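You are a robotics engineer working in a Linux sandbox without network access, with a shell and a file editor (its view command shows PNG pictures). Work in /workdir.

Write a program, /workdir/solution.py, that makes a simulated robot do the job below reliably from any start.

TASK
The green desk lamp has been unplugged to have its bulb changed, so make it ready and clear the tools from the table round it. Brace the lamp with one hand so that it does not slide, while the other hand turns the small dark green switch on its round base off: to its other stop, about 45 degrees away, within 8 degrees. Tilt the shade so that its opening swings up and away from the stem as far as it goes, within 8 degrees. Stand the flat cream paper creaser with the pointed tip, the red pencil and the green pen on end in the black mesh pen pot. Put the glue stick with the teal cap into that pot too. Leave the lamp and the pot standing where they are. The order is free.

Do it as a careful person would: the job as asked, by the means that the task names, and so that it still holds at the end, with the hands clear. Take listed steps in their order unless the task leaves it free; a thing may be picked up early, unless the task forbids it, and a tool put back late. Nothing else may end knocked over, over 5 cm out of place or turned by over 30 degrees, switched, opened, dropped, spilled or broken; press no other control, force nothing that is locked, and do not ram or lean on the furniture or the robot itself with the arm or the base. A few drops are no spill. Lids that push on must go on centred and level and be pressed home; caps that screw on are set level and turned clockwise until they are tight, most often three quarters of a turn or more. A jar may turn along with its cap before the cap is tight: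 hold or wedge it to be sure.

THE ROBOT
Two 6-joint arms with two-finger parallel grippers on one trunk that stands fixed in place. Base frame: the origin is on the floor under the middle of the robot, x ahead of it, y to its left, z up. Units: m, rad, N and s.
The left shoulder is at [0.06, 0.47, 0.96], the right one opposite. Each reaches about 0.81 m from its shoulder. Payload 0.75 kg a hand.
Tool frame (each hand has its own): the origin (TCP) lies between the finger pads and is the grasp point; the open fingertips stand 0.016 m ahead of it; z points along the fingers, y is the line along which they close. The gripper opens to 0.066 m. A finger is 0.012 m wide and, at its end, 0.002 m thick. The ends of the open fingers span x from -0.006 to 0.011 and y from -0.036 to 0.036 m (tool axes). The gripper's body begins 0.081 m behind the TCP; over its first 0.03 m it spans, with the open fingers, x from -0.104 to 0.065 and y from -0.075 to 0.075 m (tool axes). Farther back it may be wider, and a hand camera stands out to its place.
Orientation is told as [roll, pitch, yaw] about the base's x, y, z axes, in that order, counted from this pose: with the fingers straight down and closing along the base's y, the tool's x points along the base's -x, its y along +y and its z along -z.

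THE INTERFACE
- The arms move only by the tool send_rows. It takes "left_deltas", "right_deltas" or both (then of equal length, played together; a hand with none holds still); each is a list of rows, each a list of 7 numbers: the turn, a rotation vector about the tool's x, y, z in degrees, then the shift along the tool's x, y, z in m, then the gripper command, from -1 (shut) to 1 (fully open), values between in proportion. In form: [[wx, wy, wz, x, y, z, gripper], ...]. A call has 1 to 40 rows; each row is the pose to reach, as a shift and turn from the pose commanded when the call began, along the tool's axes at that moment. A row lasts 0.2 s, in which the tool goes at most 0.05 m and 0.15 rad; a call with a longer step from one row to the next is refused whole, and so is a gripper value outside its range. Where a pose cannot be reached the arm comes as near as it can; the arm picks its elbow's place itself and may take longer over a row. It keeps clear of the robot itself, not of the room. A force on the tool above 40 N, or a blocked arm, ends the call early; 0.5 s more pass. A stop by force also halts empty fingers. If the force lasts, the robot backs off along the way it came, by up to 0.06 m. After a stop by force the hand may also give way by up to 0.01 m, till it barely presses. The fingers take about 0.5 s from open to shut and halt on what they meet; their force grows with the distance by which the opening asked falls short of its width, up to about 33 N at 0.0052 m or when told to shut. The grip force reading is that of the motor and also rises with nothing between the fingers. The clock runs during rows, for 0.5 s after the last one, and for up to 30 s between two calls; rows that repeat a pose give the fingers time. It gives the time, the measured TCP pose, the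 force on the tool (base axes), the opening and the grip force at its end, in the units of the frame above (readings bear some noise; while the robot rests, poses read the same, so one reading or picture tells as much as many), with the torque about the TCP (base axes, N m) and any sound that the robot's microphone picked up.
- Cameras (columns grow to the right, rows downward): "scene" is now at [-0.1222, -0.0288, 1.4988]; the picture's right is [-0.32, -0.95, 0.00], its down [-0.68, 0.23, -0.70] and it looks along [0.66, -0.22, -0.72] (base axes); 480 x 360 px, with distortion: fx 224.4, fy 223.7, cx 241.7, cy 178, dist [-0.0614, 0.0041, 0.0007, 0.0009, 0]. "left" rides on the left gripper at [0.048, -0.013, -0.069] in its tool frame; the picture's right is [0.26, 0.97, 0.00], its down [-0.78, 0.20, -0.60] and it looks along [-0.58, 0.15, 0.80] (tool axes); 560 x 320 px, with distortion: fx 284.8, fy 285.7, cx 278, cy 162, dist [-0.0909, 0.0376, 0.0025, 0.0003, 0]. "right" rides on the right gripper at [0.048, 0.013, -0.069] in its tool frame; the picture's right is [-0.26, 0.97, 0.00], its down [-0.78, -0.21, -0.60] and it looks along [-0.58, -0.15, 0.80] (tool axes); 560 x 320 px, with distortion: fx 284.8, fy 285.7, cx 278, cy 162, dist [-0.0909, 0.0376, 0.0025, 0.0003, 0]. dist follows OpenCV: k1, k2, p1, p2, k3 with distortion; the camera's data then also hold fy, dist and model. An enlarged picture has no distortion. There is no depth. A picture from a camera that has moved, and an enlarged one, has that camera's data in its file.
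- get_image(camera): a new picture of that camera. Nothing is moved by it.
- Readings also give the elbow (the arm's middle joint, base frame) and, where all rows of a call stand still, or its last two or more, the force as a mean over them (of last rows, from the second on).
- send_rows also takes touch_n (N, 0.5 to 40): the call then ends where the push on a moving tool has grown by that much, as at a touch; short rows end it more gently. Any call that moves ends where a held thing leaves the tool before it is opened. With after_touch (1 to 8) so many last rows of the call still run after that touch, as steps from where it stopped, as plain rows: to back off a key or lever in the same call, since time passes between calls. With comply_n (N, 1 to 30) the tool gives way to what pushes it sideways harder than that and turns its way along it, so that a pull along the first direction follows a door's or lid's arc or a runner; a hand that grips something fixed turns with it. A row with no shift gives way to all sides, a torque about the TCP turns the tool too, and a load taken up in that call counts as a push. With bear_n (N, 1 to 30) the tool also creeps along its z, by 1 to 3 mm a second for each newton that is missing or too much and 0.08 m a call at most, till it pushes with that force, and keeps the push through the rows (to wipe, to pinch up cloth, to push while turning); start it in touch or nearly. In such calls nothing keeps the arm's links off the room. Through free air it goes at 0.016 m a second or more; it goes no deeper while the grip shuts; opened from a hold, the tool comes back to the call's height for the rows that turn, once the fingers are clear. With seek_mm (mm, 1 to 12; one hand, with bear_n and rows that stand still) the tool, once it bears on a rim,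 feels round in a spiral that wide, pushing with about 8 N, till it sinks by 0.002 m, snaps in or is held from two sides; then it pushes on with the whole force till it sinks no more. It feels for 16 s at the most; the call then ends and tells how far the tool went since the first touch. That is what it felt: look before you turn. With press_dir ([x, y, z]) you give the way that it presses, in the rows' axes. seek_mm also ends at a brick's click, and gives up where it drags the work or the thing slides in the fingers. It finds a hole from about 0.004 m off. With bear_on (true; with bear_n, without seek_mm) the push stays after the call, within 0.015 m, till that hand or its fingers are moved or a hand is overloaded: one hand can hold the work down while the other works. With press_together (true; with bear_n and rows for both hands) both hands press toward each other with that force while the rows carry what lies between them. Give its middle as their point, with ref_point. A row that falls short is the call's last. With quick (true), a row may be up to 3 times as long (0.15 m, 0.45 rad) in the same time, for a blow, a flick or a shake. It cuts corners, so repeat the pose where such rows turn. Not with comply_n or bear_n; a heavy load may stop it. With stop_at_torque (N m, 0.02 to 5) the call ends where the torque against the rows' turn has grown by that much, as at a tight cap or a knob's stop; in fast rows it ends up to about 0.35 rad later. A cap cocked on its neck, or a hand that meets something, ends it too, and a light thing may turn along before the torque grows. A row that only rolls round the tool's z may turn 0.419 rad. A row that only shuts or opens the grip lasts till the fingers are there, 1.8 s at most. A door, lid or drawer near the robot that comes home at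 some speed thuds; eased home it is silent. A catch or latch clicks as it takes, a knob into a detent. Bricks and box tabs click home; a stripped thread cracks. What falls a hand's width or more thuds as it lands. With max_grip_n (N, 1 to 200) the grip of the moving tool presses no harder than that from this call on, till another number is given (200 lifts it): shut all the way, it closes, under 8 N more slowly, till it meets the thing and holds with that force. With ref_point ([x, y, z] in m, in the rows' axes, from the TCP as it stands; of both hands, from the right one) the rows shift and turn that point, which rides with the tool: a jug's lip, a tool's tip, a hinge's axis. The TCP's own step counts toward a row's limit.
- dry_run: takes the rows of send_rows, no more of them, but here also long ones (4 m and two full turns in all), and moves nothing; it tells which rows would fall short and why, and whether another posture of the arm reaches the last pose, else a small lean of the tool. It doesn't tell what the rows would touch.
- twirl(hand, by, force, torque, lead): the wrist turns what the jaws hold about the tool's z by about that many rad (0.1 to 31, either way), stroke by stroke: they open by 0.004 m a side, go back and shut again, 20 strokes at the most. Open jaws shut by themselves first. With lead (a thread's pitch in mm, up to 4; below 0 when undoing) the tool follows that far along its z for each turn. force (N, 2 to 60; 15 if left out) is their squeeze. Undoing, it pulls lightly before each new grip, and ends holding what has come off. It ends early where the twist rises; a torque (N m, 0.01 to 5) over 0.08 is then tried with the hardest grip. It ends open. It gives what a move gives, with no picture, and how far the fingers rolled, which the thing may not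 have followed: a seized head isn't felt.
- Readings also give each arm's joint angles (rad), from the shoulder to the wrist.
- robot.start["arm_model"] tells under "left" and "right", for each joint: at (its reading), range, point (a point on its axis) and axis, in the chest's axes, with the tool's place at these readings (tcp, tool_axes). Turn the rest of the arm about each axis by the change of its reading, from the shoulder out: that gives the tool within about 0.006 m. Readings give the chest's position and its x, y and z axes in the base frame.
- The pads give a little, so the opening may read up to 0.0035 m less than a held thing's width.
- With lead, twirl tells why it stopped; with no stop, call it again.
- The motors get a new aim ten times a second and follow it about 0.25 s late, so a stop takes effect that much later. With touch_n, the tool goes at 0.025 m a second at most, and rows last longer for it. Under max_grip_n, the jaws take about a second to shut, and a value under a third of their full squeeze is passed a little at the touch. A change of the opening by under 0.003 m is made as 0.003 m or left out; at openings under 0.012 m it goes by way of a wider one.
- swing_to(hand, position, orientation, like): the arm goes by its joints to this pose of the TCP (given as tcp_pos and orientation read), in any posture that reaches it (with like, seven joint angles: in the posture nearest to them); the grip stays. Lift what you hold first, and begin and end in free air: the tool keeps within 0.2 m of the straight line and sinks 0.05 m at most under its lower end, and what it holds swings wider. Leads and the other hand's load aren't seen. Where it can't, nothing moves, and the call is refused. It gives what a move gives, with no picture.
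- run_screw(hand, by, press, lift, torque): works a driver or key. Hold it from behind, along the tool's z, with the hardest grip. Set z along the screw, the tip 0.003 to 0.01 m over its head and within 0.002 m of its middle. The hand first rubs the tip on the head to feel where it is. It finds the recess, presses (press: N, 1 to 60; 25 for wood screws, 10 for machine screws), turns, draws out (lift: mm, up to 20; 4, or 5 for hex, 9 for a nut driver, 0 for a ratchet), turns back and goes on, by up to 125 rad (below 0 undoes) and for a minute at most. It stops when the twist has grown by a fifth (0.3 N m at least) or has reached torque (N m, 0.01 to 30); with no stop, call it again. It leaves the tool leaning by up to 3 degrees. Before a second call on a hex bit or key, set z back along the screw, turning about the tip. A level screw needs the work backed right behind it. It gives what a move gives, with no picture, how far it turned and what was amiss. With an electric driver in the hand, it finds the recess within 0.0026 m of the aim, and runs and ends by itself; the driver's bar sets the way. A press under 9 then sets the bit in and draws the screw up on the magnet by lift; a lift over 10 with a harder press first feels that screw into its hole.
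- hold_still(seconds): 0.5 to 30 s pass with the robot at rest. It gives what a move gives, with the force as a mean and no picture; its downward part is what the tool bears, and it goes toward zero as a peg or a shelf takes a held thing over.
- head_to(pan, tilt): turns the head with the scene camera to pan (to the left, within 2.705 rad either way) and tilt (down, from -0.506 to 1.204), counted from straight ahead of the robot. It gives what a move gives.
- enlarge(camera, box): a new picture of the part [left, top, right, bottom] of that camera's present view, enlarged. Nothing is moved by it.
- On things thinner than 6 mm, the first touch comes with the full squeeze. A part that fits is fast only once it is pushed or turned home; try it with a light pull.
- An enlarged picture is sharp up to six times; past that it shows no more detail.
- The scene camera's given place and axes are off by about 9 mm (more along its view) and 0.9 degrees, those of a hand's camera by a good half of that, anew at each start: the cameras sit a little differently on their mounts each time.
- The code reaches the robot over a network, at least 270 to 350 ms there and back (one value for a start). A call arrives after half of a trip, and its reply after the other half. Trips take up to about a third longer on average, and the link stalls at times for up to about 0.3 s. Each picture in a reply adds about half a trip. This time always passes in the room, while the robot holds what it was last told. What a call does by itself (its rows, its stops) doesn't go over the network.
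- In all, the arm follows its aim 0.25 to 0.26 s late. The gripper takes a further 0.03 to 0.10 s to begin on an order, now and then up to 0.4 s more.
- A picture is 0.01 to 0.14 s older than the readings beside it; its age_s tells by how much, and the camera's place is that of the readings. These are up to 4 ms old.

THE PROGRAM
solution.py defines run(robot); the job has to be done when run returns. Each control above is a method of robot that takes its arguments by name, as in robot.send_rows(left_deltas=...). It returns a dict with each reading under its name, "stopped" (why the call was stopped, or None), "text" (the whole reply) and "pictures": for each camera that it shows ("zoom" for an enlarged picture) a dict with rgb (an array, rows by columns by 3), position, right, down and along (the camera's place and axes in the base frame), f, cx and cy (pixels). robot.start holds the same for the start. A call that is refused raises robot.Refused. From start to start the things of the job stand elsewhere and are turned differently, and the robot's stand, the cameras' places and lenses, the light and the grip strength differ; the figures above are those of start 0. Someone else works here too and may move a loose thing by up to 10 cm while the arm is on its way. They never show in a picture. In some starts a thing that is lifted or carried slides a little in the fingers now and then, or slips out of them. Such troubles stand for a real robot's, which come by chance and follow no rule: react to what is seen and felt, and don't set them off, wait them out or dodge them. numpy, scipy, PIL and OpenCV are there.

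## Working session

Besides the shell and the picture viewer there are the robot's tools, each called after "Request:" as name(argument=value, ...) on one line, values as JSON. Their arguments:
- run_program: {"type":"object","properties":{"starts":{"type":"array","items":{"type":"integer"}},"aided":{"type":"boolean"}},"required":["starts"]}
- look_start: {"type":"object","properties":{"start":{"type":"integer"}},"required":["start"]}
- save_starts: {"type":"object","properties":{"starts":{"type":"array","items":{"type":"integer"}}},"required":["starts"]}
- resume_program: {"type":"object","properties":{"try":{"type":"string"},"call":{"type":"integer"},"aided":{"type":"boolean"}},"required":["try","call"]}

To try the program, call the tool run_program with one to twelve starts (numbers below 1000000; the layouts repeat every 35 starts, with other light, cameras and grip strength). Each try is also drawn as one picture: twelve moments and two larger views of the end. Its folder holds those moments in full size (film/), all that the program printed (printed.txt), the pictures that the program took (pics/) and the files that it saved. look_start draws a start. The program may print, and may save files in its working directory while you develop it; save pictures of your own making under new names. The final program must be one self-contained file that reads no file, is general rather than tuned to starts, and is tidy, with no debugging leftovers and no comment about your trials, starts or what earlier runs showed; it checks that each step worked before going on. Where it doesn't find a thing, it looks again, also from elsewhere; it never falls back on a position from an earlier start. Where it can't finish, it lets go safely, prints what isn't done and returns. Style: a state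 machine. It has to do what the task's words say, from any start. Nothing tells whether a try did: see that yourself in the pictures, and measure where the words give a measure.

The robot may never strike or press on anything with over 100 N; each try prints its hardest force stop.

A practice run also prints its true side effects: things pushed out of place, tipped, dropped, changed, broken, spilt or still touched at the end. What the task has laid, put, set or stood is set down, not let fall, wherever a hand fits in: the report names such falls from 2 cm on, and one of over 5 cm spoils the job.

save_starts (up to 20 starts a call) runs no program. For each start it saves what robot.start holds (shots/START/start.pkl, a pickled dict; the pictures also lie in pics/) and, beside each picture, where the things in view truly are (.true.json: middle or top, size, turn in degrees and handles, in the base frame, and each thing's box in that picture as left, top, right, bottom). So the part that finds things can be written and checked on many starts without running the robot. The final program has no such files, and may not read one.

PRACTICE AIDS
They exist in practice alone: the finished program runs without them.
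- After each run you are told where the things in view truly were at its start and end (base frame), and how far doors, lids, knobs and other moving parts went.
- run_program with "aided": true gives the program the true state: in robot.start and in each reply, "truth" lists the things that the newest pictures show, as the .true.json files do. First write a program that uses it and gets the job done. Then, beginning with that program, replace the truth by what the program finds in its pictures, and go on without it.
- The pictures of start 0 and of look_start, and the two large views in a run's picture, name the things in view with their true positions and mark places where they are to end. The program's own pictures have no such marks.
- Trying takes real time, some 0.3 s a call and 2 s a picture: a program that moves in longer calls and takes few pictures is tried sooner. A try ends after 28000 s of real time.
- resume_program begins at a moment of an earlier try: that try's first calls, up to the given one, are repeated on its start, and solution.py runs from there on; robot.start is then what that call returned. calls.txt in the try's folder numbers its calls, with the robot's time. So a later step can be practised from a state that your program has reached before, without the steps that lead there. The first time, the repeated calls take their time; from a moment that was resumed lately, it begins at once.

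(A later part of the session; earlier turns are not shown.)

View /workdir/v/m0.png

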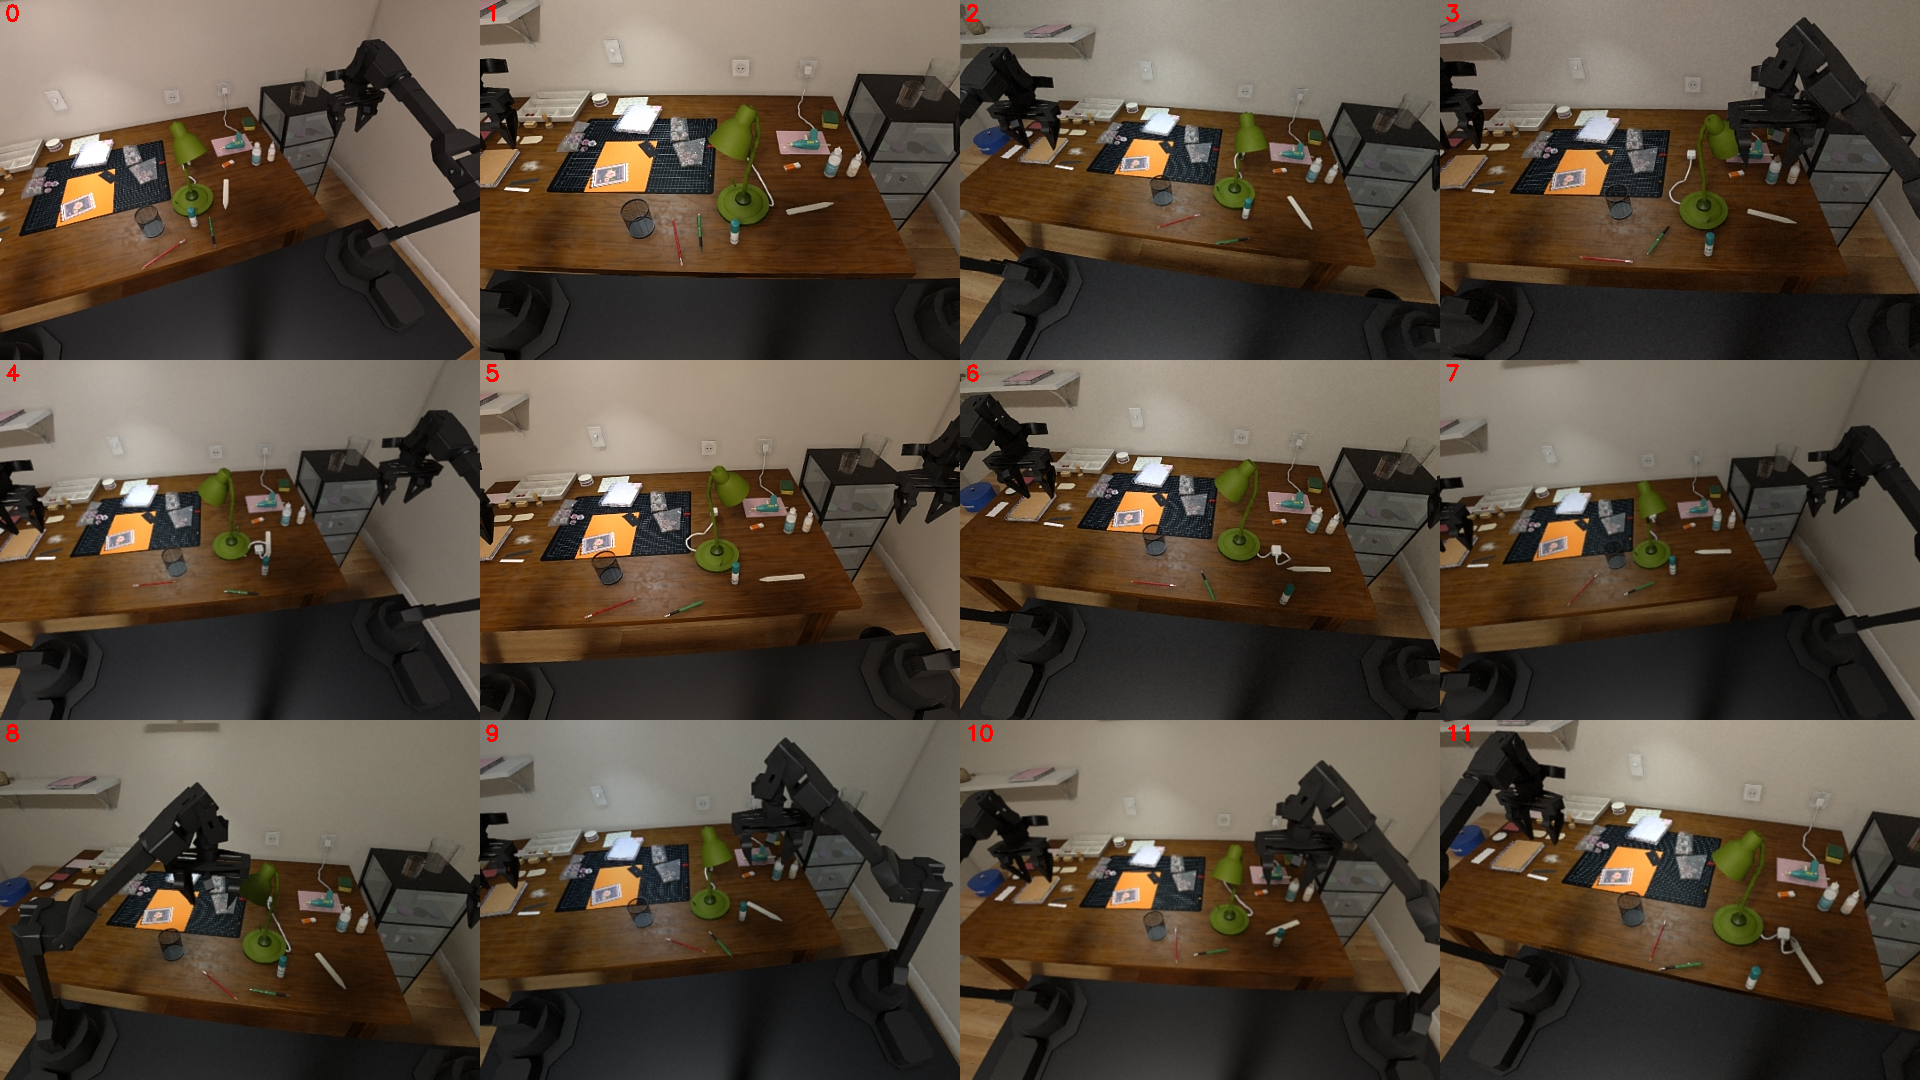

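```bash
cd /workdir; cat > truth.py <<'E'
import json,pickle
def truth(s):
    T={}
    for c in ['scene','left','right']:
        for t in json.load(open(f'/workdir/shots/{s}/pics/000_{c}.true.json'))['things']: T[t['name']]=t
    return T
def start(s): return pickle.load(open(f'/workdir/shots/{s}/start.pkl','rb'))
E
python3 -c "
from truth import *
import numpy as np
for s in range(40):
    T=truth(s); d=start(s)
    f=lambda n:'(%.2f,%5.2f,%4d)'%(*T[n]['centre'][:2],T[n]['yaw']) if n in T else '-'
    sh=T['lamp shade']
    print('%2d'%s,'L',f('green desk lamp'),sh['now'],'swaz %4d'%((T['green desk lamp']['yaw']+192+180)%360-180),'B',f('bone folder'),'pot',f('pen pot')[:11],'pcl',f('pencil'),'pen',f('pen'),'g',f('glue stick')[:11],T['glue stick']['size'][2],T['glue stick']['tilt'], T['lamp switch']['now'] if 'lamp switch' in T else '')
"
```

```text
 0 L (0.53,-0.03, -90) 0.1 swaz  102 B (0.52,-0.17, 163) pot (0.44, 0.14 pcl (0.32, 0.11, 112) pen (0.35,-0.07, 175) g (0.41,-0.01 0.097 0 45.0
 1 L (0.47,-0.04,-171) 0.0 swaz   21 B (0.46,-0.27, -76) pot (0.37, 0.28 pcl (0.33, 0.16,  17) pen (0.36, 0.09,-172) g (0.33,-0.01 0.097 0 45.0
 2 L (0.58,-0.03, -90) 0.1 swaz  102 B (0.52,-0.29,-157) pot (0.51, 0.26 pcl (0.41, 0.17, 120) pen (0.35,-0.04, -72) g (0.47,-0.08 0.097 0 
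 3 L (0.51,-0.05,  -2) 0.0 swaz -170 B (0.48,-0.29,-107) pot (0.50, 0.25 pcl (0.30, 0.26,  87) pen (0.38, 0.10, -28) g (0.34,-0.06 0.097 0 45.0
 4 L (0.55,-0.04, 135) 2.5 swaz  -33 B (0.54,-0.21, 169) pot (0.45, 0.20 pcl (0.38, 0.29, -89) pen (0.30,-0.06,-103) g (0.38,-0.16 0.097 0 
 5 L (0.59,-0.05,  -5) 0.0 swaz -173 B (0.46,-0.28,  91) pot (0.52, 0.35 pcl (0.38, 0.32, -68) pen (0.36, 0.07, 110) g (0.46,-0.10 0.097 0 45.0
 6 L (0.54,-0.06, 163) 0.1 swaz   -5 B (0.45,-0.32,  95) pot (0.49, 0.28 pcl (0.32, 0.25,  90) pen (0.34, 0.05,  27) g (0.31,-0.21 0.097 0 45.0
 7 L (0.58, 0.02, -90) 0.1 swaz  102 B (0.56,-0.26,  83) pot (0.56, 0.18 pcl (0.43, 0.30, 144) pen (0.40, 0.08, 109) g (0.47,-0.06 0.097 0 
 8 L (0.53, 0.01,-176) 0.1 swaz   16 B (0.45,-0.24,-151) pot (0.46, 0.35 pcl (0.34, 0.15,-124) pen (0.33,-0.03, -94) g (0.41,-0.06 0.097 0 45.0
 9 L (0.53,-0.03, -90) 0.1 swaz  102 B (0.46,-0.26,-133) pot (0.48, 0.25 pcl (0.34, 0.08,-117) pen (0.33,-0.05,  32) g (0.44,-0.15 0.097 0 
10 L (0.52,-0.07,-147) 0.1 swaz   45 B (0.48,-0.30, 115) pot (0.43, 0.24 pcl (0.38, 0.15,-170) pen (0.35, 0.01, 103) g (0.40,-0.25 0.097 0 
11 L (0.46,-0.02, 175) 0.1 swaz    7 B (0.37,-0.24,  31) pot (0.41, 0.35 pcl (0.34, 0.23, 179) pen (0.26, 0.14, 112) g (0.25,-0.08 0.097 0 
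12 L (0.52,-0.07,  21) 0.1 swaz -147 B (0.41,-0.27,-167) pot (0.46, 0.28 pcl (0.34, 0.29,  65) pen (0.31,-0.14,  95) g (0.37,-0.11 0.097 0 45.0
13 L (0.48, 0.02, -90) 0.1 swaz  102 B (0.40,-0.20,-108) pot (0.36, 0.31 pcl (0.38, 0.20,   0) pen (0.30, 0.02, 147) g (0.31,-0.11 0.097 0 
14 L (0.46,-0.08,   6) 0.1 swaz -162 B (0.49,-0.28, 103) pot (0.29, 0.19 pcl (0.29, 0.34, -46) pen (0.29,-0.03, -64) g (0.33,-0.27 0.097 0 45.0
15 L (0.41,-0.00, 105) 1.9 swaz  -63 B (0.38,-0.28,  20) pot (0.40, 0.29 pcl (0.33, 0.39, -11) pen (0.25, 0.04,-101) g (0.25,-0.08 0.097 0 45.0
16 L (0.46, 0.09,-171) 0.1 swaz   21 B (0.51,-0.21, 170) pot (0.50, 0.35 pcl (0.31, 0.27,  87) pen (0.31, 0.07, -68) g (0.39,-0.11 0.097 0 45.0
17 L (0.47,-0.02, 156) 0.1 swaz  -12 B (0.38,-0.22, -57) pot (0.37, 0.21 pcl (0.31, 0.36, 169) pen (0.28, 0.02, 138) g (0.31,-0.10 0.097 0 
18 L (0.48, 0.02, -90) 0.1 swaz  102 B (0.40,-0.25,-174) pot (0.41, 0.33 pcl (0.29, 0.27,  49) pen (0.25,-0.01,  93) g (0.36,-0.07 0.097 0 
19 L (0.50,-0.06, -81) 0.1 swaz  111 B (0.52,-0.28,  77) pot (0.49, 0.34 pcl (0.46, 0.13,  41) pen (0.31, 0.02,  64) g (0.30,-0.16 0.097 0 45.0
20 L (0.48,-0.03, -90) 0.1 swaz  102 B (0.43,-0.19, -30) pot (0.46, 0.14 pcl (0.34, 0.20,  76) pen (0.26,-0.04,-109) g (0.33,-0.01 0.097 0 
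21 L (0.53,-0.06, 102) 2.0 swaz  -66 B (0.49,-0.23, -31) pot (0.54, 0.24 pcl (0.41, 0.24,  62) pen (0.34, 0.01, -93) g (0.36,-0.23 0.097 0 
22 L (0.49,-0.01, 106) 1.4 swaz  -62 B (0.33,-0.21,  84) pot (0.45, 0.25 pcl (0.35, 0.36,  93) pen (0.27, 0.17, -89) g (0.29,-0.07 0.097 0 45.0
23 L (0.49,-0.10,-176) 0.1 swaz   16 B (0.46,-0.27, -33) pot (0.45, 0.17 pcl (0.32, 0.24, 103) pen (0.34, 0.01, -78) g (0.27,-0.19 0.097 0 45.0
24 L (0.57,-0.06, 162) 1.7 swaz   -6 B (0.45,-0.29,-140) pot (0.37, 0.23 pcl (0.35, 0.13,-173) pen (0.36, 0.03, -81) g (0.38,-0.11 0.097 0 
25 L (0.53,-0.06, -90) 0.0 swaz  102 B (0.49,-0.29,-103) pot (0.44, 0.28 pcl (0.32, 0.27, -57) pen (0.34, 0.10,  46) g (0.34,-0.11 0.097 0 
26 L (0.57,-0.13,  16) 0.1 swaz -152 B (0.51,-0.34,  18) pot (0.53, 0.04 pcl (0.39, 0.25,  98) pen (0.37,-0.06, -35) g (0.38,-0.17 0.097 0 45.0
27 L (0.53,-0.06, -96) 0.0 swaz   96 B (0.50,-0.31,-107) pot (0.38, 0.30 pcl (0.45, 0.12, 158) pen (0.31,-0.01,-102) g (0.40,-0.04 0.097 0 
28 L (0.53,-0.03, -90) 0.1 swaz  102 B (0.45,-0.23,  19) pot (0.45, 0.19 pcl (0.29, 0.31,  89) pen (0.36,-0.00, -41) g (0.42,-0.13 0.097 0 45.0
29 L (0.53,-0.03, -90) 0.1 swaz  102 B (0.40,-0.24, 165) pot (0.47, 0.26 pcl (0.34, 0.26, -60) pen (0.34,-0.14,   9) g (0.45,-0.16 0.097 0 
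30 L (0.47,-0.08, 149) 0.1 swaz  -19 B (0.30,-0.32,-107) pot (0.38, 0.18 pcl (0.32, 0.31,-179) pen (0.27, 0.11,  81) g (0.31, 0.00 0.097 0 45.0
31 L (0.42,-0.01, 179) 0.1 swaz   11 B (0.29,-0.26,  65) pot (0.46, 0.15 pcl (0.36, 0.24,  62) pen (0.30, 0.12,-160) g (0.39,-0.22 0.097 0 
32 L (0.48,-0.03, -90) 0.1 swaz  102 B (0.47,-0.23, 102) pot (0.39, 0.23 pcl (0.40, 0.13, 180) pen (0.31,-0.03,-179) g (0.26,-0.14 0.097 0 45.0
33 L (0.51,-0.01, 112) 1.0 swaz  -56 B (0.44,-0.28, -86) pot (0.47, 0.21 pcl (0.38, 0.37, -15) pen (0.31, 0.07, -93) g (0.33,-0.03 0.097 0 
34 L (0.58,-0.03, -90) 0.1 swaz  102 B (0.52,-0.32,-160) pot (0.48, 0.21 pcl (0.40, 0.22, -91) pen (0.39,-0.04,  43) g (0.40,-0.15 0.097 0 45.0
35 L (0.53,-0.03, -90) 0.1 swaz  102 B (0.52,-0.17, 163) pot (0.44, 0.14 pcl (0.32, 0.11, 112) pen (0.35,-0.07, 175) g (0.41,-0.01 0.097 0 45.0
36 L (0.47,-0.04,-171) 0.0 swaz   21 B (0.46,-0.27, -76) pot (0.37, 0.28 pcl (0.33, 0.16,  17) pen (0.36, 0.09,-172) g (0.33,-0.01 0.097 0 45.0
37 L (0.58,-0.03, -90) 0.1 swaz  102 B (0.52,-0.29,-157) pot (0.51, 0.26 pcl (0.41, 0.17, 120) pen (0.35,-0.04, -72) g (0.47,-0.08 0.097 0 
38 L (0.51,-0.05,  -2) 0.0 swaz -170 B (0.48,-0.29,-107) pot (0.50, 0.25 pcl (0.30, 0.26,  87) pen (0.38, 0.10, -28) g (0.34,-0.06 0.097 0 45.0
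39 L (0.55,-0.04, 135) 2.5 swaz  -33 B (0.54,-0.21, 169) pot (0.45, 0.20 pcl (0.38, 0.29, -89) pen (0.30,-0.06,-103) g (0.38,-0.16 0.097 0 
```

```bash
cd /workdir; cat > solution.py <<'E'
import numpy as np, cv2, pickle
def proj(c,p):
    d=np.array(p)-c['position']; z=d@c['along']
    return np.array([c['cx']+c['f']*(d@c['right'])/z, c['cy']+c['f']*(d@c['down'])/z])
def run(robot):
    T={t['name']:t for t in robot.start['truth']} if isinstance(robot.start['truth'],list) else robot.start['truth']
    print(robot.start['truth'])
    print([m for m in dir(robot) if not m.startswith('_')])
    c=robot.start['pictures']['scene']
    L=np.array(T['green desk lamp']['centre'])
    for p,w in [(L,80),([L[0],L[1],0.77],40),([L[0],L[1],1.07],40),(T['pen pot']['centre'],40),(T['bone folder']['centre'],40),(T['pen']['centre'],40),(T['pencil']['centre'],40),(T['glue stick']['centre'],40)]:
        u=proj(c,p)
        r=robot.enlarge(camera='scene',box=[int(u[0]-w),int(u[1]-w*.75),int(u[0]+w),int(u[1]+w*.75)])
        z=r['pictures']['zoom']
        print({k:(v.shape if k=='rgb' else v) for k,v in z.items()}, r['text'][:300])
    r=robot.get_image(camera='left'); print(r['text'], r.keys())
    r=robot.send_rows(left_deltas=[[0,0,0,0,0,0.01,1]]); print(r['text'], r.keys(), r['pictures'].keys())
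    r=robot.dry_run(left_deltas=[[0,0,0,0,0,0.01,1],[0,0,0,-1,0,0.01,1]]); print(r)
    r=robot.head_to(pan=0,tilt=0.9); print(r['text'], r.keys(), r['pictures'].keys())
    r=robot.hold_still(seconds=0.5); print(r['text'], r.keys(), r['pictures'].keys())
E
```

```text
(no output)
```

Request:
run_program(starts=[3], aided=true)

```text
start 3: the program ran to its end; ended at 10 s after 13 calls; force stops 0; side effects: none; picture: runs/003_start3/film.png
truly, at the start (base frame, m): green desk lamp middle [0.506, -0.047, 0.939], turned -2.0 degrees; lamp switch middle [0.436, -0.062, 0.79], turned to 45.0 degrees (shut 0.0, open 45.0); lamp shade middle [0.524, -0.086, 1.063], turned to 0.0 degrees (shut -35.0, open 20.0); bone folder middle [0.485, -0.286, 0.752], turned -107.0 degrees; pen pot middle [0.496, 0.248, 0.799], turned 10.0 degrees; pencil middle [0.299, 0.256, 0.754], turned 87.0 degrees; pen middle [0.383, 0.096, 0.755], turned -28.0 degrees; glue stick middle [0.337, -0.059, 0.798], turned -98.0 degrees
truly, at the end (base frame, m): green desk lamp middle [0.506, -0.047, 0.939], turned -2.0 degrees; lamp switch middle [0.436, -0.062, 0.79], turned to 45.0 degrees (shut 0.0, open 45.0); lamp shade middle [0.524, -0.086, 1.063], turned to 0.0 degrees (shut -35.0, open 20.0); bone folder middle [0.485, -0.286, 0.752], turned -107.0 degrees; pen pot middle [0.496, 0.248, 0.799], turned 10.0 degrees; pencil middle [0.299, 0.256, 0.754], turned 87.0 degrees; pen middle [0.383, 0.096, 0.755], turned -28.0 degrees; glue stick middle [0.337, -0.059, 0.798], turned -98.0 degrees
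truly, parts that move: lamp switch turns from 0 (shut) to 45 (open) degrees: 45 at the start, 45 to 45 on the way, 45 at the end; lamp shade turns from -35 (shut) to 20 (open) degrees: 0 at the start, 0 to 0 on the way, 0 at the end
5, 0.024, 0.097], 'yaw': -98.0, 'tilt': 0, 'foot_top_z': [0.75, 0.847]}], 'pictures': {}}
clock: 8.4
left_tcp_pos: [0.3036, 0.4702, 1.1855]
left_orientation: [0.002, 0.018, -0.004]
left_ft_force: [9.5, 0.9, 10.8]
left_torque: [-0.03, 0.28, -0.01]
left_opening: 0.066
left_grasp_force: 0.1
left_joint angles: [0.002, -0.286, 0.0, 1.443, -0.002, 2.004, -0.003]
left_elbow: [0.0329, 0.47, 1.2651]
right_tcp_pos: [0.2567, -0.1346, 1.2013]
right_orientation: [-0.007, 0.007, 0.002]
right_ft_force: [1.4, 2.8, 2.3]
right_torque: [0.0, -0.04, -0.02]
right_opening: 0.066
right_grasp_force: 0.1
right_joint angles: [1.038, 0.298, 0.0, 0.661, 0.005, 2.192, 1.038]
right_elbow: [0.1339, -0.3449, 1.2291]
chest position: [-0.0, -0.0, 0.9599]
chest axes: [[1.0, 0.0, 0.0], [0.0, 1.0, 0.0], [0.0, 0.0, 1.0]]
head pan, tilt: [0.002, 0.899] dict_keys(['stopped', 'text', 'clock', 'left_tcp_pos', 'left_orientation', 'left_ft_force', 'left_torque', 'left_opening', 'left_grasp_force', 'left_joint angles', 'left_elbow', 'right_tcp_pos', 'right_orientation', 'right_ft_force', 'right_torque', 'right_opening', 'right_grasp_force', 'right_joint angles', 'right_elbow', 'chest position', 'chest axes', 'head pan, tilt', 'truth', 'pictures']) dict_keys([])
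clock: 9.8
left_tcp_pos: [0.3035, 0.4702, 1.1853]
left_orientation: [0.002, 0.019, -0.004]
left_ft_force: [10.3, 0.3, 9.9]
left_mean force: [9.69, 0.03, 10.07]
left_torque: [-0.06, 0.3, -0.02]
left_opening: 0.066
left_grasp_force: 0.1
left_joint angles: [0.002, -0.286, 0.0, 1.445, -0.002, 2.002, -0.003]
left_elbow: [0.0321, 0.4701, 1.2648]
right_tcp_pos: [0.2567, -0.1346, 1.2013]
right_orientation: [-0.007, 0.008, 0.002]
right_ft_force: [0.5, 2.1, 2.0]
right_mean force: [1.38, 2.74, 2.34]
right_torque: [-0.05, -0.06, -0.05]
right_opening: 0.066
right_grasp_force: 0.0
right_joint angles: [1.038, 0.298, 0.0, 0.661, 0.005, 2.192, 1.038]
right_elbow: [0.1339, -0.3449, 1.2291]
chest position: [-0.0, -0.0, 0.9599]
chest axes: [[1.0, 0.0, 0.0], [0.0, 1.0, 0.0], [0.0, 0.0, 1.0]]
head pan, tilt: [0.002, 0.899] dict_keys(['stopped', 'text', 'clock', 'left_tcp_pos', 'left_orientation', 'left_ft_force', 'left_mean force', 'left_torque', 'left_opening', 'left_grasp_force', 'left_joint angles', 'left_elbow', 'right_tcp_pos', 'right_orientation', 'right_ft_force', 'right_mean force', 'right_torque', 'right_opening', 'right_grasp_force', 'right_joint angles', 'right_elbow', 'chest position', 'chest axes', 'head pan, tilt', 'truth', 'pictures']) dict_keys([])
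```

```bash
cd /workdir; ls -R runs/003_start3; cut -c1-1500 runs/003_start3/printed.txt | head -70; cat runs/003_start3/calls.txt | cut -c1-200
```

```text
runs/003_start3:
calls.txt
film
film.png
pics
printed.txt
solution.py

runs/003_start3/film:
00_0s.png
01_0s.png
02_0s.png
03_5s.png
04_5s.png
05_5s.png
06_5s.png
07_5s.png
08_5s.png
09_10s.png
10_10s.png
11_10s.png

runs/003_start3/pics:
000_left.json
000_left.png
000_right.json
000_right.png
000_scene.json
000_scene.png
001_zoom.json
001_zoom.png
002_zoom.json
002_zoom.png
003_zoom.json
003_zoom.png
004_zoom.json
004_zoom.png
005_zoom.json
005_zoom.png
006_zoom.json
006_zoom.png
007_zoom.json
007_zoom.png
008_zoom.json
008_zoom.png
009_left.json
009_left.png
[{'name': 'green desk lamp', 'centre': [0.506, -0.047, 0.939], 'size': [0.171, 0.171, 0.379], 'yaw': -2.0, 'tilt': 0, 'foot_top_z': [0.75, 1.129]}, {'name': 'lamp switch', 'centre': [0.436, -0.062, 0.79], 'moves': 'turns', 'axis': [-0.8, 0.6, -0.01], 'pivot': [0.439, -0.058, 0.774], 'now': 45.0, 'shut_open': [0.0, 45.0]}, {'name': 'lamp shade', 'centre': [0.524, -0.086, 1.063], 'moves': 'turns', 'axis': [1.0, -0.04, 0.02], 'pivot': [0.506, -0.047, 1.125], 'now': 0.0, 'shut_open': [-35.0, 20.0]}, {'name': 'bone folder', 'centre': [0.485, -0.286, 0.752], 'size': [0.17, 0.022, 0.005], 'yaw': -107.0, 'tilt': 0, 'foot_top_z': [0.75, 0.755]}, {'name': 'pen pot', 'centre': [0.496, 0.248, 0.799], 'size': [0.08, 0.08, 0.098], 'yaw': 10.0, 'tilt': 0, 'foot_top_z': [0.75, 0.848]}, {'name': 'pencil', 'centre': [0.299, 0.256, 0.754], 'size': [0.172, 0.008, 0.008], 'yaw': 87.0, 'tilt': 0, 'foot_top_z': [0.75, 0.758]}, {'name': 'pen', 'centre': [0.383, 0.096, 0.755], 'size': [0.142, 0.012, 0.01], 'yaw': -28.0, 'tilt': 0, 'foot_top_z': [0.75, 0.76]}, {'name': 'glue stick', 'centre':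 [0.337, -0.059, 0.798], 'size': [0.025, 0.024, 0.097], 'yaw': -98.0, 'tilt': 0, 'foot_top_z': [0.75, 0.847]}]
['Refused', 'start']
{'position': array([-0.1156,  0.0035,  1.5019]), 'right': array([ 0.0383, -0.9993,  0.    ]), 'down': array([-0.692 , -0.0265, -0.7214]), 'along': array([ 0.7209,  0.0277, -0.6925]), 'f': 794.6, 'cx': 170.1, 'cy': 203.3, 'age_s': 0.032, 'rgb': (358, 480, 3)} 2.94 times; it has an f, cx and cy of its own
{'position': array([-0.1156,  0.0035,  1.5019]), 'right': array([ 0.0383, -0.9993,  0.    ]), 'down': array([-0.692 , -0.0265, -0.7214]), 'along': array([ 0.7209,  0.0276, -0.6925]), 'f': 1598.6, 'cx': 118.9, 'cy': 12.1, 'age_s': 0.047, 'rgb': (358, 480, 3)} 5.92 times; it has an f, cx and cy of its own
{'position': array([-0.1156,  0.0035,  1.5019]), 'right': array([ 0.0383, -0.9993,  0.    ]), 'down': array([-0.692 , -0.0265, -0.7214]), 'along': array([ 0.7209,  0.0276, -0.6925]), 'f': 1591.6, 'cx': 83.7, 'cy': 435.3, 'age_s': 0.028, 'rgb': (358, 480, 3)} 5.89 times; it has an f, cx and cy of its own
{'position': array([-0.1156,  0.0035,  1.5019]), 'right': array([ 0.0383, -0.9993,  0.    ]), 'down': array([-0.692 , -0.0265, -0.7214]), 'along': array([ 0.7209,  0.0276, -0.6925]), 'f': 1589.3, 'cx': 624.9, 'cy': 47.8, 'age_s': 0.02, 'rgb': (358, 480, 3)} 5.89 times; it has an f, cx and cy of its own
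{'position': array([-0.1156,  0.0035,  1.5019]), 'right': array([ 0.0383, -0.9993,  0.    ]), 'down': array([-0.692 , -0.0265, -0.7214]), 'along': array([ 0.7209,  0.0276, -0.6925]), 'f': 1577.7, 'cx': -282.6, 'cy': -47.1, 'age_s': 0.038, 'rgb': (358, 480, 3)} 5.84 times; it has an f, cx and cy of its own
{'position': array([-0.1156,  0.0035,  1.5019]), 'right': array([ 0.0383, -0.9993,  0.    ]), 'down': array([-0.692 , -0.0265, -0.7214]), 'along': array([ 0.7209,  0.0276, -0.6925]), 'f': 1584.6, 'cx': 375.0, 'cy': -164.9, 'age_s': 0.026, 'rgb': (358, 480, 3)} 5.87 times; it has an f, cx and cy of its own
{'position': array([-0.1156,  0.0035,  1.5019]), 'right': array([ 0.0383, -0.9993,  0.    ]), 'down': array([-0.692 , -0.0265, -0.7214]), 'along': array([ 0.7209,  0.0276, -0.6925]), 'f': 1548.3, 'cx': 693.9, 'cy': -288.7, 'age_s': 0.041, 'rgb': (358, 480, 3)} 5.73 times; it has an f, cx and cy of its own
{'position': array([-0.1156,  0.0035,  1.5019]), 'right': array([ 0.0383, -0.9993,  0.    ]), 'down': array([-0.692 , -0.0265, -0.7214]), 'along': array([ 0.7209,  0.0276, -0.6925]), 'f': 1582.3, 'cx': 84.3, 'cy': -206.0, 'age_s': 0.022, 'rgb': (358, 480, 3)} 5.86 times; it has an f, cx and cy of its own
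taken dict_keys(['stopped', 'text', 'taken', 'truth', 'pictures'])
clock: 6.5
left_tcp_pos: [0.3032, 0.4699, 1.1868]
left_orientation: [0.002, 0.018, -0.004]
left_ft_force: [9.9, -0.1, 13.0]
left_torque: [-0.02, 0.25, -0.02]
left_opening: 0.066
left_grasp_force: 0.1
left_joint angles: [0.002, -0.284, 0.0, 1.438, -0.002, 2.007, -0.003]
left_elbow: [0.0329, 0.47, 1.2651]
right_tcp_pos: [0.2567, -0.1346, 1.2014]
right_orientation: [-0.007, 0.007, 0.002]
right_ft_force: [1.4, 2.7, 3.9]
right_torque: [-0.02, -0.02, -0.07]
right_opening: 0.066
right_grasp_force: 0.0
right_joint angles: [1.038, 0.298, 0.0, 0.661, 0.003, 2.192, 1.038]
right_elbow: [0.1339, -0.3449, 1.2291]
left joints allow a turn about the tool's z of: [2.967, -2.967]
chest position: [-0.0, -0.0, 0.9599]
chest axes: [[1.0, 0.0, 0.0], [0.0, 1.0, 0.0], [0.0, 0.0, 1.0]]
head pan, tilt: [0.038, 0.764] dict_keys(['stopped', 'text', 'clock', 'left_tcp_pos', 'left_orientation', 'left_ft_force', 'left_torque', 'left_opening', 'left_grasp_force', 'left_joint angles', 'left_elbow', 'right_tcp_pos', 'right_orientation', 'right_ft_force', 'right_torque', 'right_opening', 'right_grasp_force', 'right_joint angles', 'right_elbow', "left joints allow a turn about the tool's z of", 'chest position', 'chest axes', 'head pan, tilt', 'truth', 'pictures']) dict_keys([])
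{'stopped': None, 'text': 'left hand would fall short: row 2 (row 2: joint 5 at its end (1 is at the shoulder); short by 0.807 m and 0.0 rad; no clear posture reaches the last pose from here)', 'left hand would fall short': 'row 2 (row 2: joint 5 at its end (1 is at the shoulder); short by 0.807 m and 0.0 rad; no clear posture reaches the last pose from here)', 'truth': [{'name': 'green desk lamp', 'centre': [0.506, -0.047, 0.939], 'size': [0.171, 0.171, 0.379], 'yaw': -2.0, 'tilt': 0, 'foot_top_z': [0.75, 1.129]}, {'name': 'lamp switch', 'centre': [0.436, -0.062, 0.79], 'moves': 'turns', 'axis': [-0.8, 0.6, -0.01], 'pivot': [0.439, -0.058, 0.774], 'now': 45.0, 'shut_open': [0.0, 45.0]}, {'name': 'lamp shade', 'centre': [0.524, -0.086, 1.063], 'moves': 'turns', 'axis': [1.0, -0.04, 0.02], 'pivot': [0.506, -0.047, 1.125], 'now': 0.0, 'shut_open': [-35.0, 20.0]}, {'name': 'bone folder', 'centre': [0.485, -0.286, 0.752], 'size': [0.17, 0.022, 0.005], 'yaw': -107.0, 'tilt': 0, 'foot_top_z': [0.75, 0.755]}, {'name': 'pen pot', 'centre': [0.496, 0.248, 0.799], 'size': [0.08, 0.08, 0.098], 'yaw': 10.0, 'tilt': 0, 'foot_top_z': [0.75, 0.848]}, {'name': 'pencil', 'centre': [0.299, 0.256, 0.754], 'size': [0.172, 0.008, 0.008], 'yaw': 87.0, 'tilt': 0, 'foot_top_z': [0.75, 0.758]}, {'name': 'pen', 'centre': [0.383, 0.096, 0.755], 'size': [0.142, 0.012, 0.01], 'yaw': -28.0, 'tilt': 0, 'foot_top_z': [0.75, 0.76]}, {'name': 'glue stick', 'centre': [0.337, -0.059, 0.798], 'size': [0.025, 0.0
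clock: 8.4
left_tcp_pos: [0.3036, 0.4702, 1.1855]
left_orientation: [0.002, 0.018, -0.004]
left_ft_force: [9.5, 0.9, 10.8]
left_torque: [-0.03, 0.28, -0.01]
left_opening: 0.066
left_grasp_force: 0.1
left_joint angles: [0.002, -0.286, 0.0, 1.443, -0.002, 2.004, -0.003]
left_elbow: [0.0329, 0.47, 1.2651]
right_tcp_pos: [0.2567, -0.1346, 1.2013]
right_orientation: [-0.007, 0.007, 0.002]
right_ft_force: [1.4, 2.8, 2.3]
right_torque: [0.0, -0.04, -0.02]
right_opening: 0.066
right_grasp_force: 0.1
right_joint angles: [1.038, 0.298, 0.0, 0.661, 0.005, 2.192, 1.038]
right_elbow: [0.1339, -0.3449, 1.2291]
chest position: [-0.0, -0.0, 0.9599]
chest axes: [[1.0, 0.0, 0.0], [0.0, 1.0, 0.0], [0.0, 0.0, 1.0]]
head pan, tilt: [0.002, 0.899] dict_keys(['stopped', 'text', 'clock', 'left_tcp_pos', 'left_orientation', 'left_ft_force', 'left_torque', 'left_opening', 'left_grasp_force', 'left_joint angles', 'left_elbow', 'right_tcp_pos', 'right_orientation', 'right_ft_force', 'right_torque', 'right_opening', 'right_grasp_force', 'right_joint angles', 'right_elbow', 'chest position', 'chest axes', 'head pan, tilt', 'truth', 'pictures']) dict_keys([])
clock: 9.8
left_tcp_pos: [0.3035, 0.4702, 1.1853]
left_orientation: [0.002, 0.019, -0.004]
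left_ft_force: [10.3, 0.3, 9.9]
left_mean force: [9.69, 0.03, 10.07]
left_torque: [-0.06, 0.3, -0.02]
left_opening: 0.066
left_grasp_force: 0.1
left_joint angles: [0.002, -0.286, 0.0, 1.445, -0.002, 2.002, -0.003]
left_elbow: [0.0321, 0.4701, 1.2648]
right_tcp_pos: [0.2567, -0.1346, 1.2013]
right_orientation: [-0.007, 0.008, 0.002]
right_ft_force: [0.5, 2.1, 2.0]
right_mean force: [1.38, 2.74, 2.34]
right_torque: [-0.05, -0.06, -0.05]
right_opening: 0.066
right_grasp_force: 0.0
1 0.2 s enlarge
2 0.9 s enlarge
3 1.5 s enlarge
4 2.2 s enlarge
5 2.9 s enlarge
6 3.5 s enlarge
7 4.0 s enlarge
8 4.6 s enlarge
9 5.2 s get_image
10 6.5 s send_rows
11 6.9 s dry_run
12 8.4 s head_to
13 9.8 s hold_still
```

```bash
cd /workdir; cat > mont.py <<'E'
import cv2,numpy as np,sys,os
def mont(files,out,cols=3,scale=1.0,label=True,gain=1.0):
    ims=[]
    for f in files:
        im=cv2.imread(f) if isinstance(f,str) else f.copy()
        if gain!=1: im=np.clip(255*(im/255.)**(1/gain),0,255).astype(np.uint8)
        if scale!=1: im=cv2.resize(im,None,fx=scale,fy=scale,interpolation=cv2.INTER_AREA if scale<1 else cv2.INTER_CUBIC)
        if label and isinstance(f,str): cv2.putText(im,os.path.basename(f)[:-4],(3,14),0,0.5,(0,255,255),1)
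        ims.append(im)
    h=max(i.shape[0] for i in ims); w=max(i.shape[1] for i in ims)
    rows=(len(ims)+cols-1)//cols
    o=np.zeros((rows*h,cols*w,3),np.uint8)
    for k,i in enumerate(ims): o[k//cols*h:k//cols*h+i.shape[0],k%cols*w:k%cols*w+i.shape[1]]=i
    cv2.imwrite(out,o)
if __name__=='__main__':
    mont(sys.argv[4:],sys.argv[1],int(sys.argv[2]),float(sys.argv[3]),gain=float(os.environ.get('G',1)))
E
python3 mont.py v/a.png 4 1 runs/003_start3/pics/00[1-8]_zoom.png
```

```text
(no output)
```

View /workdir/v/a.png

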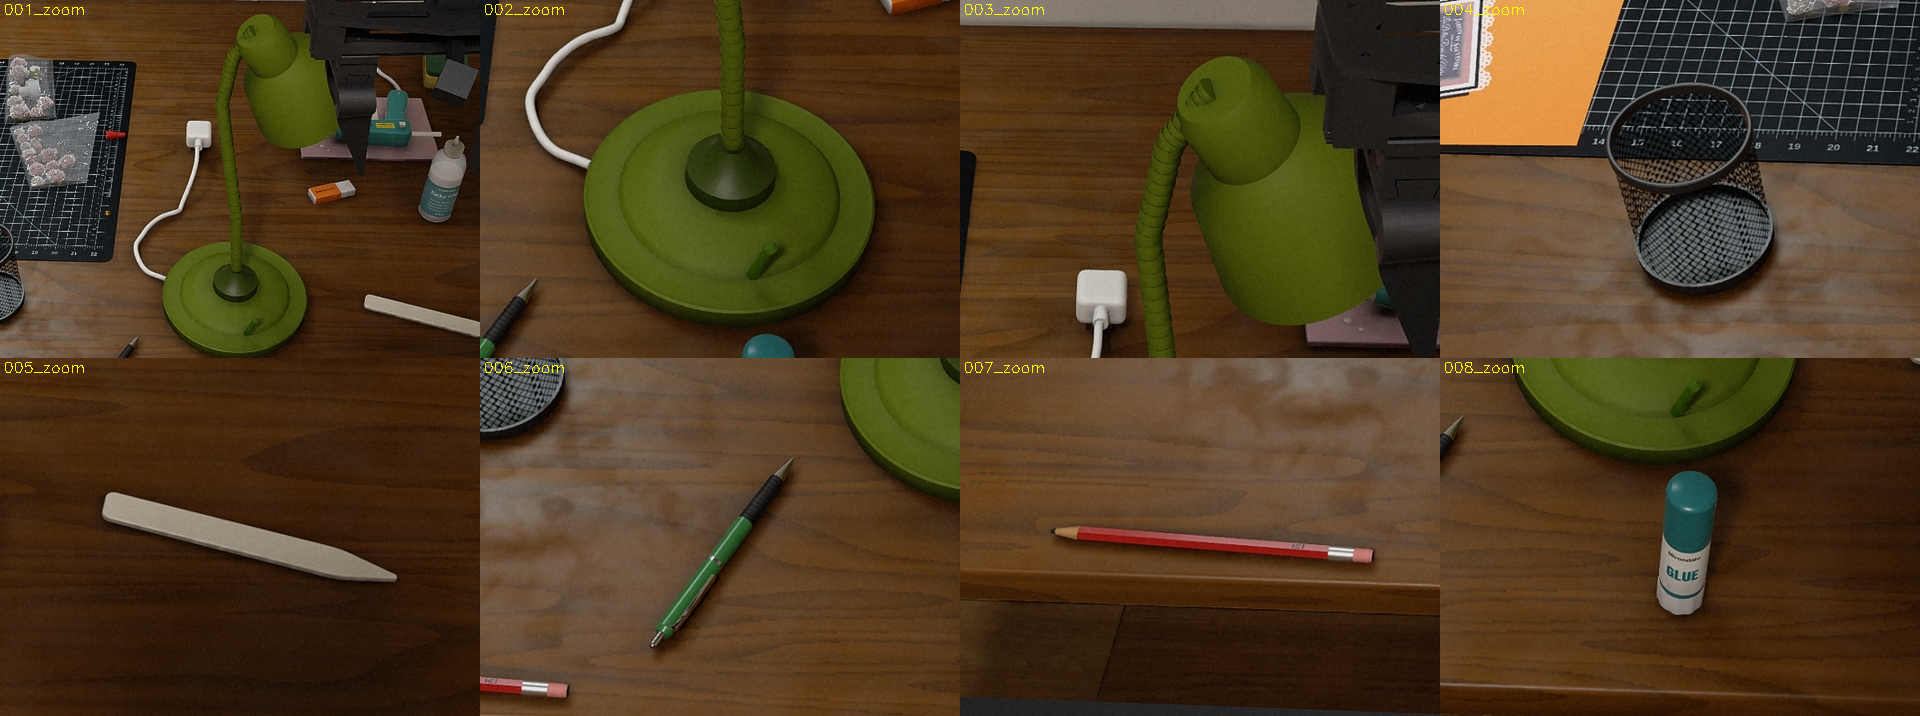

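```bash
cd /workdir; mkdir -p dev; cat > dev/lib0.py <<'E'
import numpy as np, cv2, pickle
from scipy.spatial.transform import Rotation as Rot
R0=np.diag([-1.,1,-1])
def rv(v): return Rot.from_rotvec(v).as_matrix()
def from_rpy(o): return Rot.from_euler('xyz',o).as_matrix()@R0
def to_rpy(R): return Rot.from_matrix(R@R0).as_euler('xyz')
def unit(v): v=np.array(v,float); return v/np.linalg.norm(v)
def frame(z,x):
    z=unit(z); x=np.array(x,float); x=unit(x-z*(x@z)); return np.array([x,np.cross(z,x),z]).T
def tilted(az,tilt,roll=0):
    return rv([0,0,np.radians(az)])@rv([0,-np.radians(tilt),0])@R0@rv([0,0,np.radians(roll)])
def proj(c,p):
    d=np.array(p)-c['position']; z=d@c['along']
    x=(d@c['right'])/z; y=(d@c['down'])/z
    if 'dist' in c:
        k1,k2,p1,p2,k3=c['dist']; r2=x*x+y*y; k=1+k1*r2+k2*r2*r2
        x,y=x*k+2*p1*x*y+p2*(r2+2*x*x),y*k+p1*(r2+2*y*y)+2*p2*x*y
    return np.stack([c['cx']+c['f']*x,c['cy']+c.get('fy',c['f'])*y],-1)
class Bot:
    def __init__(s,robot):
        s.r=robot; s.last=robot.start; s.log=[]
        s.cmd={h:s.pose(h) for h in('left','right')}; s.grip={'left':1.,'right':1.}
        s.T={t['name']:t for t in robot.start.get('truth',[])}
        s.start=robot.start
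    def pose(s,h): return np.array(s.last[h+'_tcp_pos']),from_rpy(s.last[h+'_orientation'])
    def take(s,r):
        if 'clock' in r: s.last=r
        for t in r.get('truth',[]): s.T[t['name']]=t
        return r
    def swing(s,h,p,R,like=None):
        kw={} if like is None else dict(like=list(map(float,like)))
        try: r=s.take(s.r.swing_to(hand=h,position=list(map(float,p)),orientation=list(map(float,to_rpy(R))),**kw))
        except s.r.Refused as e: print('refused',h,np.round(p,3),e); return None
        s.cmd[h]=(np.array(p,float),R); return r
    def line(s,h,p,R=None,step=0.02,ang=0.1,grip=None,hold=0,**kw):
        p0,Rc=s.cmd[h]; R=Rc if R is None else R
        if grip is not None: s.grip[h]=grip
        d=Rc.T@(np.array(p)-p0); w=Rot.from_matrix(Rc.T@R).as_rotvec()
        n=int(max(1,np.ceil(np.linalg.norm(d)/step),np.ceil(np.linalg.norm(w)/ang)))
        rows=[list(map(float,[*np.degrees(w*k/n),*(d*k/n),s.grip[h]])) for k in range(1,n+1)]
        rows+=[rows[-1]]*hold
        r=s.take(s.r.send_rows(**{h+'_deltas':rows},**kw))
        s.cmd[h]=(np.array(p,float),R)
        if r['stopped']: print('stopped:',r['stopped']); s.cmd[h]=s.pose(h)
        return r
    def rec(s,r,cam,tag):
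        s.take(r); c=r['pictures'][cam]
        s.log.append(dict(tag=tag,pic=c,state={k:v for k,v in s.last.items() if k not in('pictures','text')},cmd=dict(s.cmd)))
        return c
    def shot(s,cam,tag=''): return s.rec(s.r.get_image(camera=cam),cam,tag or cam)
    def zoom(s,cam,box,tag=''): return s.rec(s.r.enlarge(camera=cam,box=[int(b) for b in box]),'zoom',tag or cam)
    def save(s):
        pickle.dump(dict(log=s.log,start={k:v for k,v in s.start.items()}),open('log.pkl','wb'))
    def show(s,h,tag=''):
        p,R=s.pose(h); pc,Rc=s.cmd[h]
        print(tag,h[0],'p',np.round(p,4),'err mm',np.round((p-pc)*1000,1),'deg',np.round(np.degrees(Rot.from_matrix(R@Rc.T).as_rotvec()),1),'F',s.last[h+'_ft_force'],'op',s.last[h+'_opening'],'t',s.last['clock'])
E
cat > dev/e1.py <<'E'
def run(robot):
    b=Bot(robot)
    h='right'
    P=np.array([0.25,-0.12,1.12])
    b.take(robot.head_to(pan=-0.3,tilt=0.7))
    c=b.shot('scene')
    a=np.array(c['along']); rt=np.array(c['right']); up=-np.array(c['down'])
    for k,(z,x) in enumerate([(-rt,a),(-rt,-up),(-rt,-a),(-rt,up),(-rt,-up+a),(-rt,-up-a)]):
        R=frame(z,x)
        if b.swing(h,[0.3,-0.05,1.13],R):
            b.show(h)
            u=proj(c,b.pose(h)[0]-R[:,2]*0.12)
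            b.zoom('scene',[u[0]-100,u[1]-75,u[0]+100,u[1]+75])
            if k in(0,1):
                b.line(h,b.cmd[h][0],grip=-1,hold=3)
                b.zoom('scene',[u[0]-100,u[1]-75,u[0]+100,u[1]+75])
                b.line(h,b.cmd[h][0],grip=1,hold=3)
    b.save()
E
cat dev/lib0.py dev/e1.py > solution.py
```

```text
(no output)
```

Request:
run_program(starts=[2], aided=true)

```text
start 2: the program ran to its end; ended at 33 s after 20 calls; force stops 0; side effects: none; picture: runs/004_start2/film.png
truly, at the start (base frame, m): green desk lamp middle [0.58, -0.03, 0.939], turned -90.0 degrees; lamp shade middle [0.542, -0.05, 1.063], turned to 0.1 degrees (shut -35.0, open 20.0); bone folder middle [0.519, -0.294, 0.752], turned -157.0 degrees; pen pot middle [0.508, 0.257, 0.799], turned 99.0 degrees; pencil middle [0.405, 0.169, 0.754], turned 120.0 degrees; pen middle [0.349, -0.038, 0.755], turned -72.0 degrees; glue stick middle [0.468, -0.079, 0.798], turned 4.0 degrees
truly, at the end (base frame, m): green desk lamp middle [0.58, -0.03, 0.939], turned -90.0 degrees; lamp switch middle [0.562, 0.039, 0.79], turned to 45.0 degrees (shut 0.0, open 45.0); lamp shade middle [0.542, -0.05, 1.063], turned to 0.1 degrees (shut -35.0, open 20.0); bone folder middle [0.519, -0.294, 0.752], turned -157.0 degrees; pen pot middle [0.508, 0.257, 0.799], turned 99.0 degrees; pencil middle [0.405, 0.169, 0.754], turned 120.0 degrees; pen middle [0.349, -0.038, 0.755], turned -72.0 degrees; glue stick middle [0.468, -0.079, 0.798], turned 4.0 degrees
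truly, parts that move: lamp shade turns from -35 (shut) to 20 (open) degrees: 0.1 at the start, 0.1 to 0.1 on the way, 0.1 at the end; lamp switch turns from 0 (shut) to 45 (open) degrees: 45 at the start, 45 to 45 on the way, 45 at the end
 r p [ 0.3022 -0.0508  1.1287] err mm [ 2.2 -0.8 -1.3] deg [-0.4  0.1 -0.4] F [0.2, 0.4, 6.0] op 0.066 t 5.9
 r p [ 0.3001 -0.0505  1.1271] err mm [ 0.1 -0.5 -2.9] deg [-0.3 -0.3 -0.1] F [-0.6, -1.0, 4.1] op 0.066 t 13.3
 r p [ 0.2989 -0.0501  1.1246] err mm [-1.1 -0.1 -5.4] deg [-0.7  0.2  0.3] F [-3.8, -3.0, 0.2] op 0.066 t 20.8
 r p [ 0.3006 -0.0503  1.1247] err mm [ 0.6 -0.3 -5.3] deg [-0.6  0.2 -0.1] F [-1.2, -0.9, 4.7] op 0.066 t 25.8
 r p [ 0.3008 -0.0503  1.1238] err mm [ 0.8 -0.3 -6.2] deg [-0.9 -0.3 -0.2] F [-0.2, -2.2, 1.9] op 0.066 t 29.1
 r p [ 0.2997 -0.0499  1.1244] err mm [-0.3  0.1 -5.6] deg [-0.6 -0.2  0. ] F [-2.4, -1.2, 4.4] op 0.066 t 31.9
```

```bash
cd /workdir; G=2 python3 mont.py v/a.png 4 1 runs/004_start2/pics/*_zoom.png; ls runs/004_start2
```

```text
calls.txt
film
film.png
log.pkl
pics
printed.txt
solution.py
```

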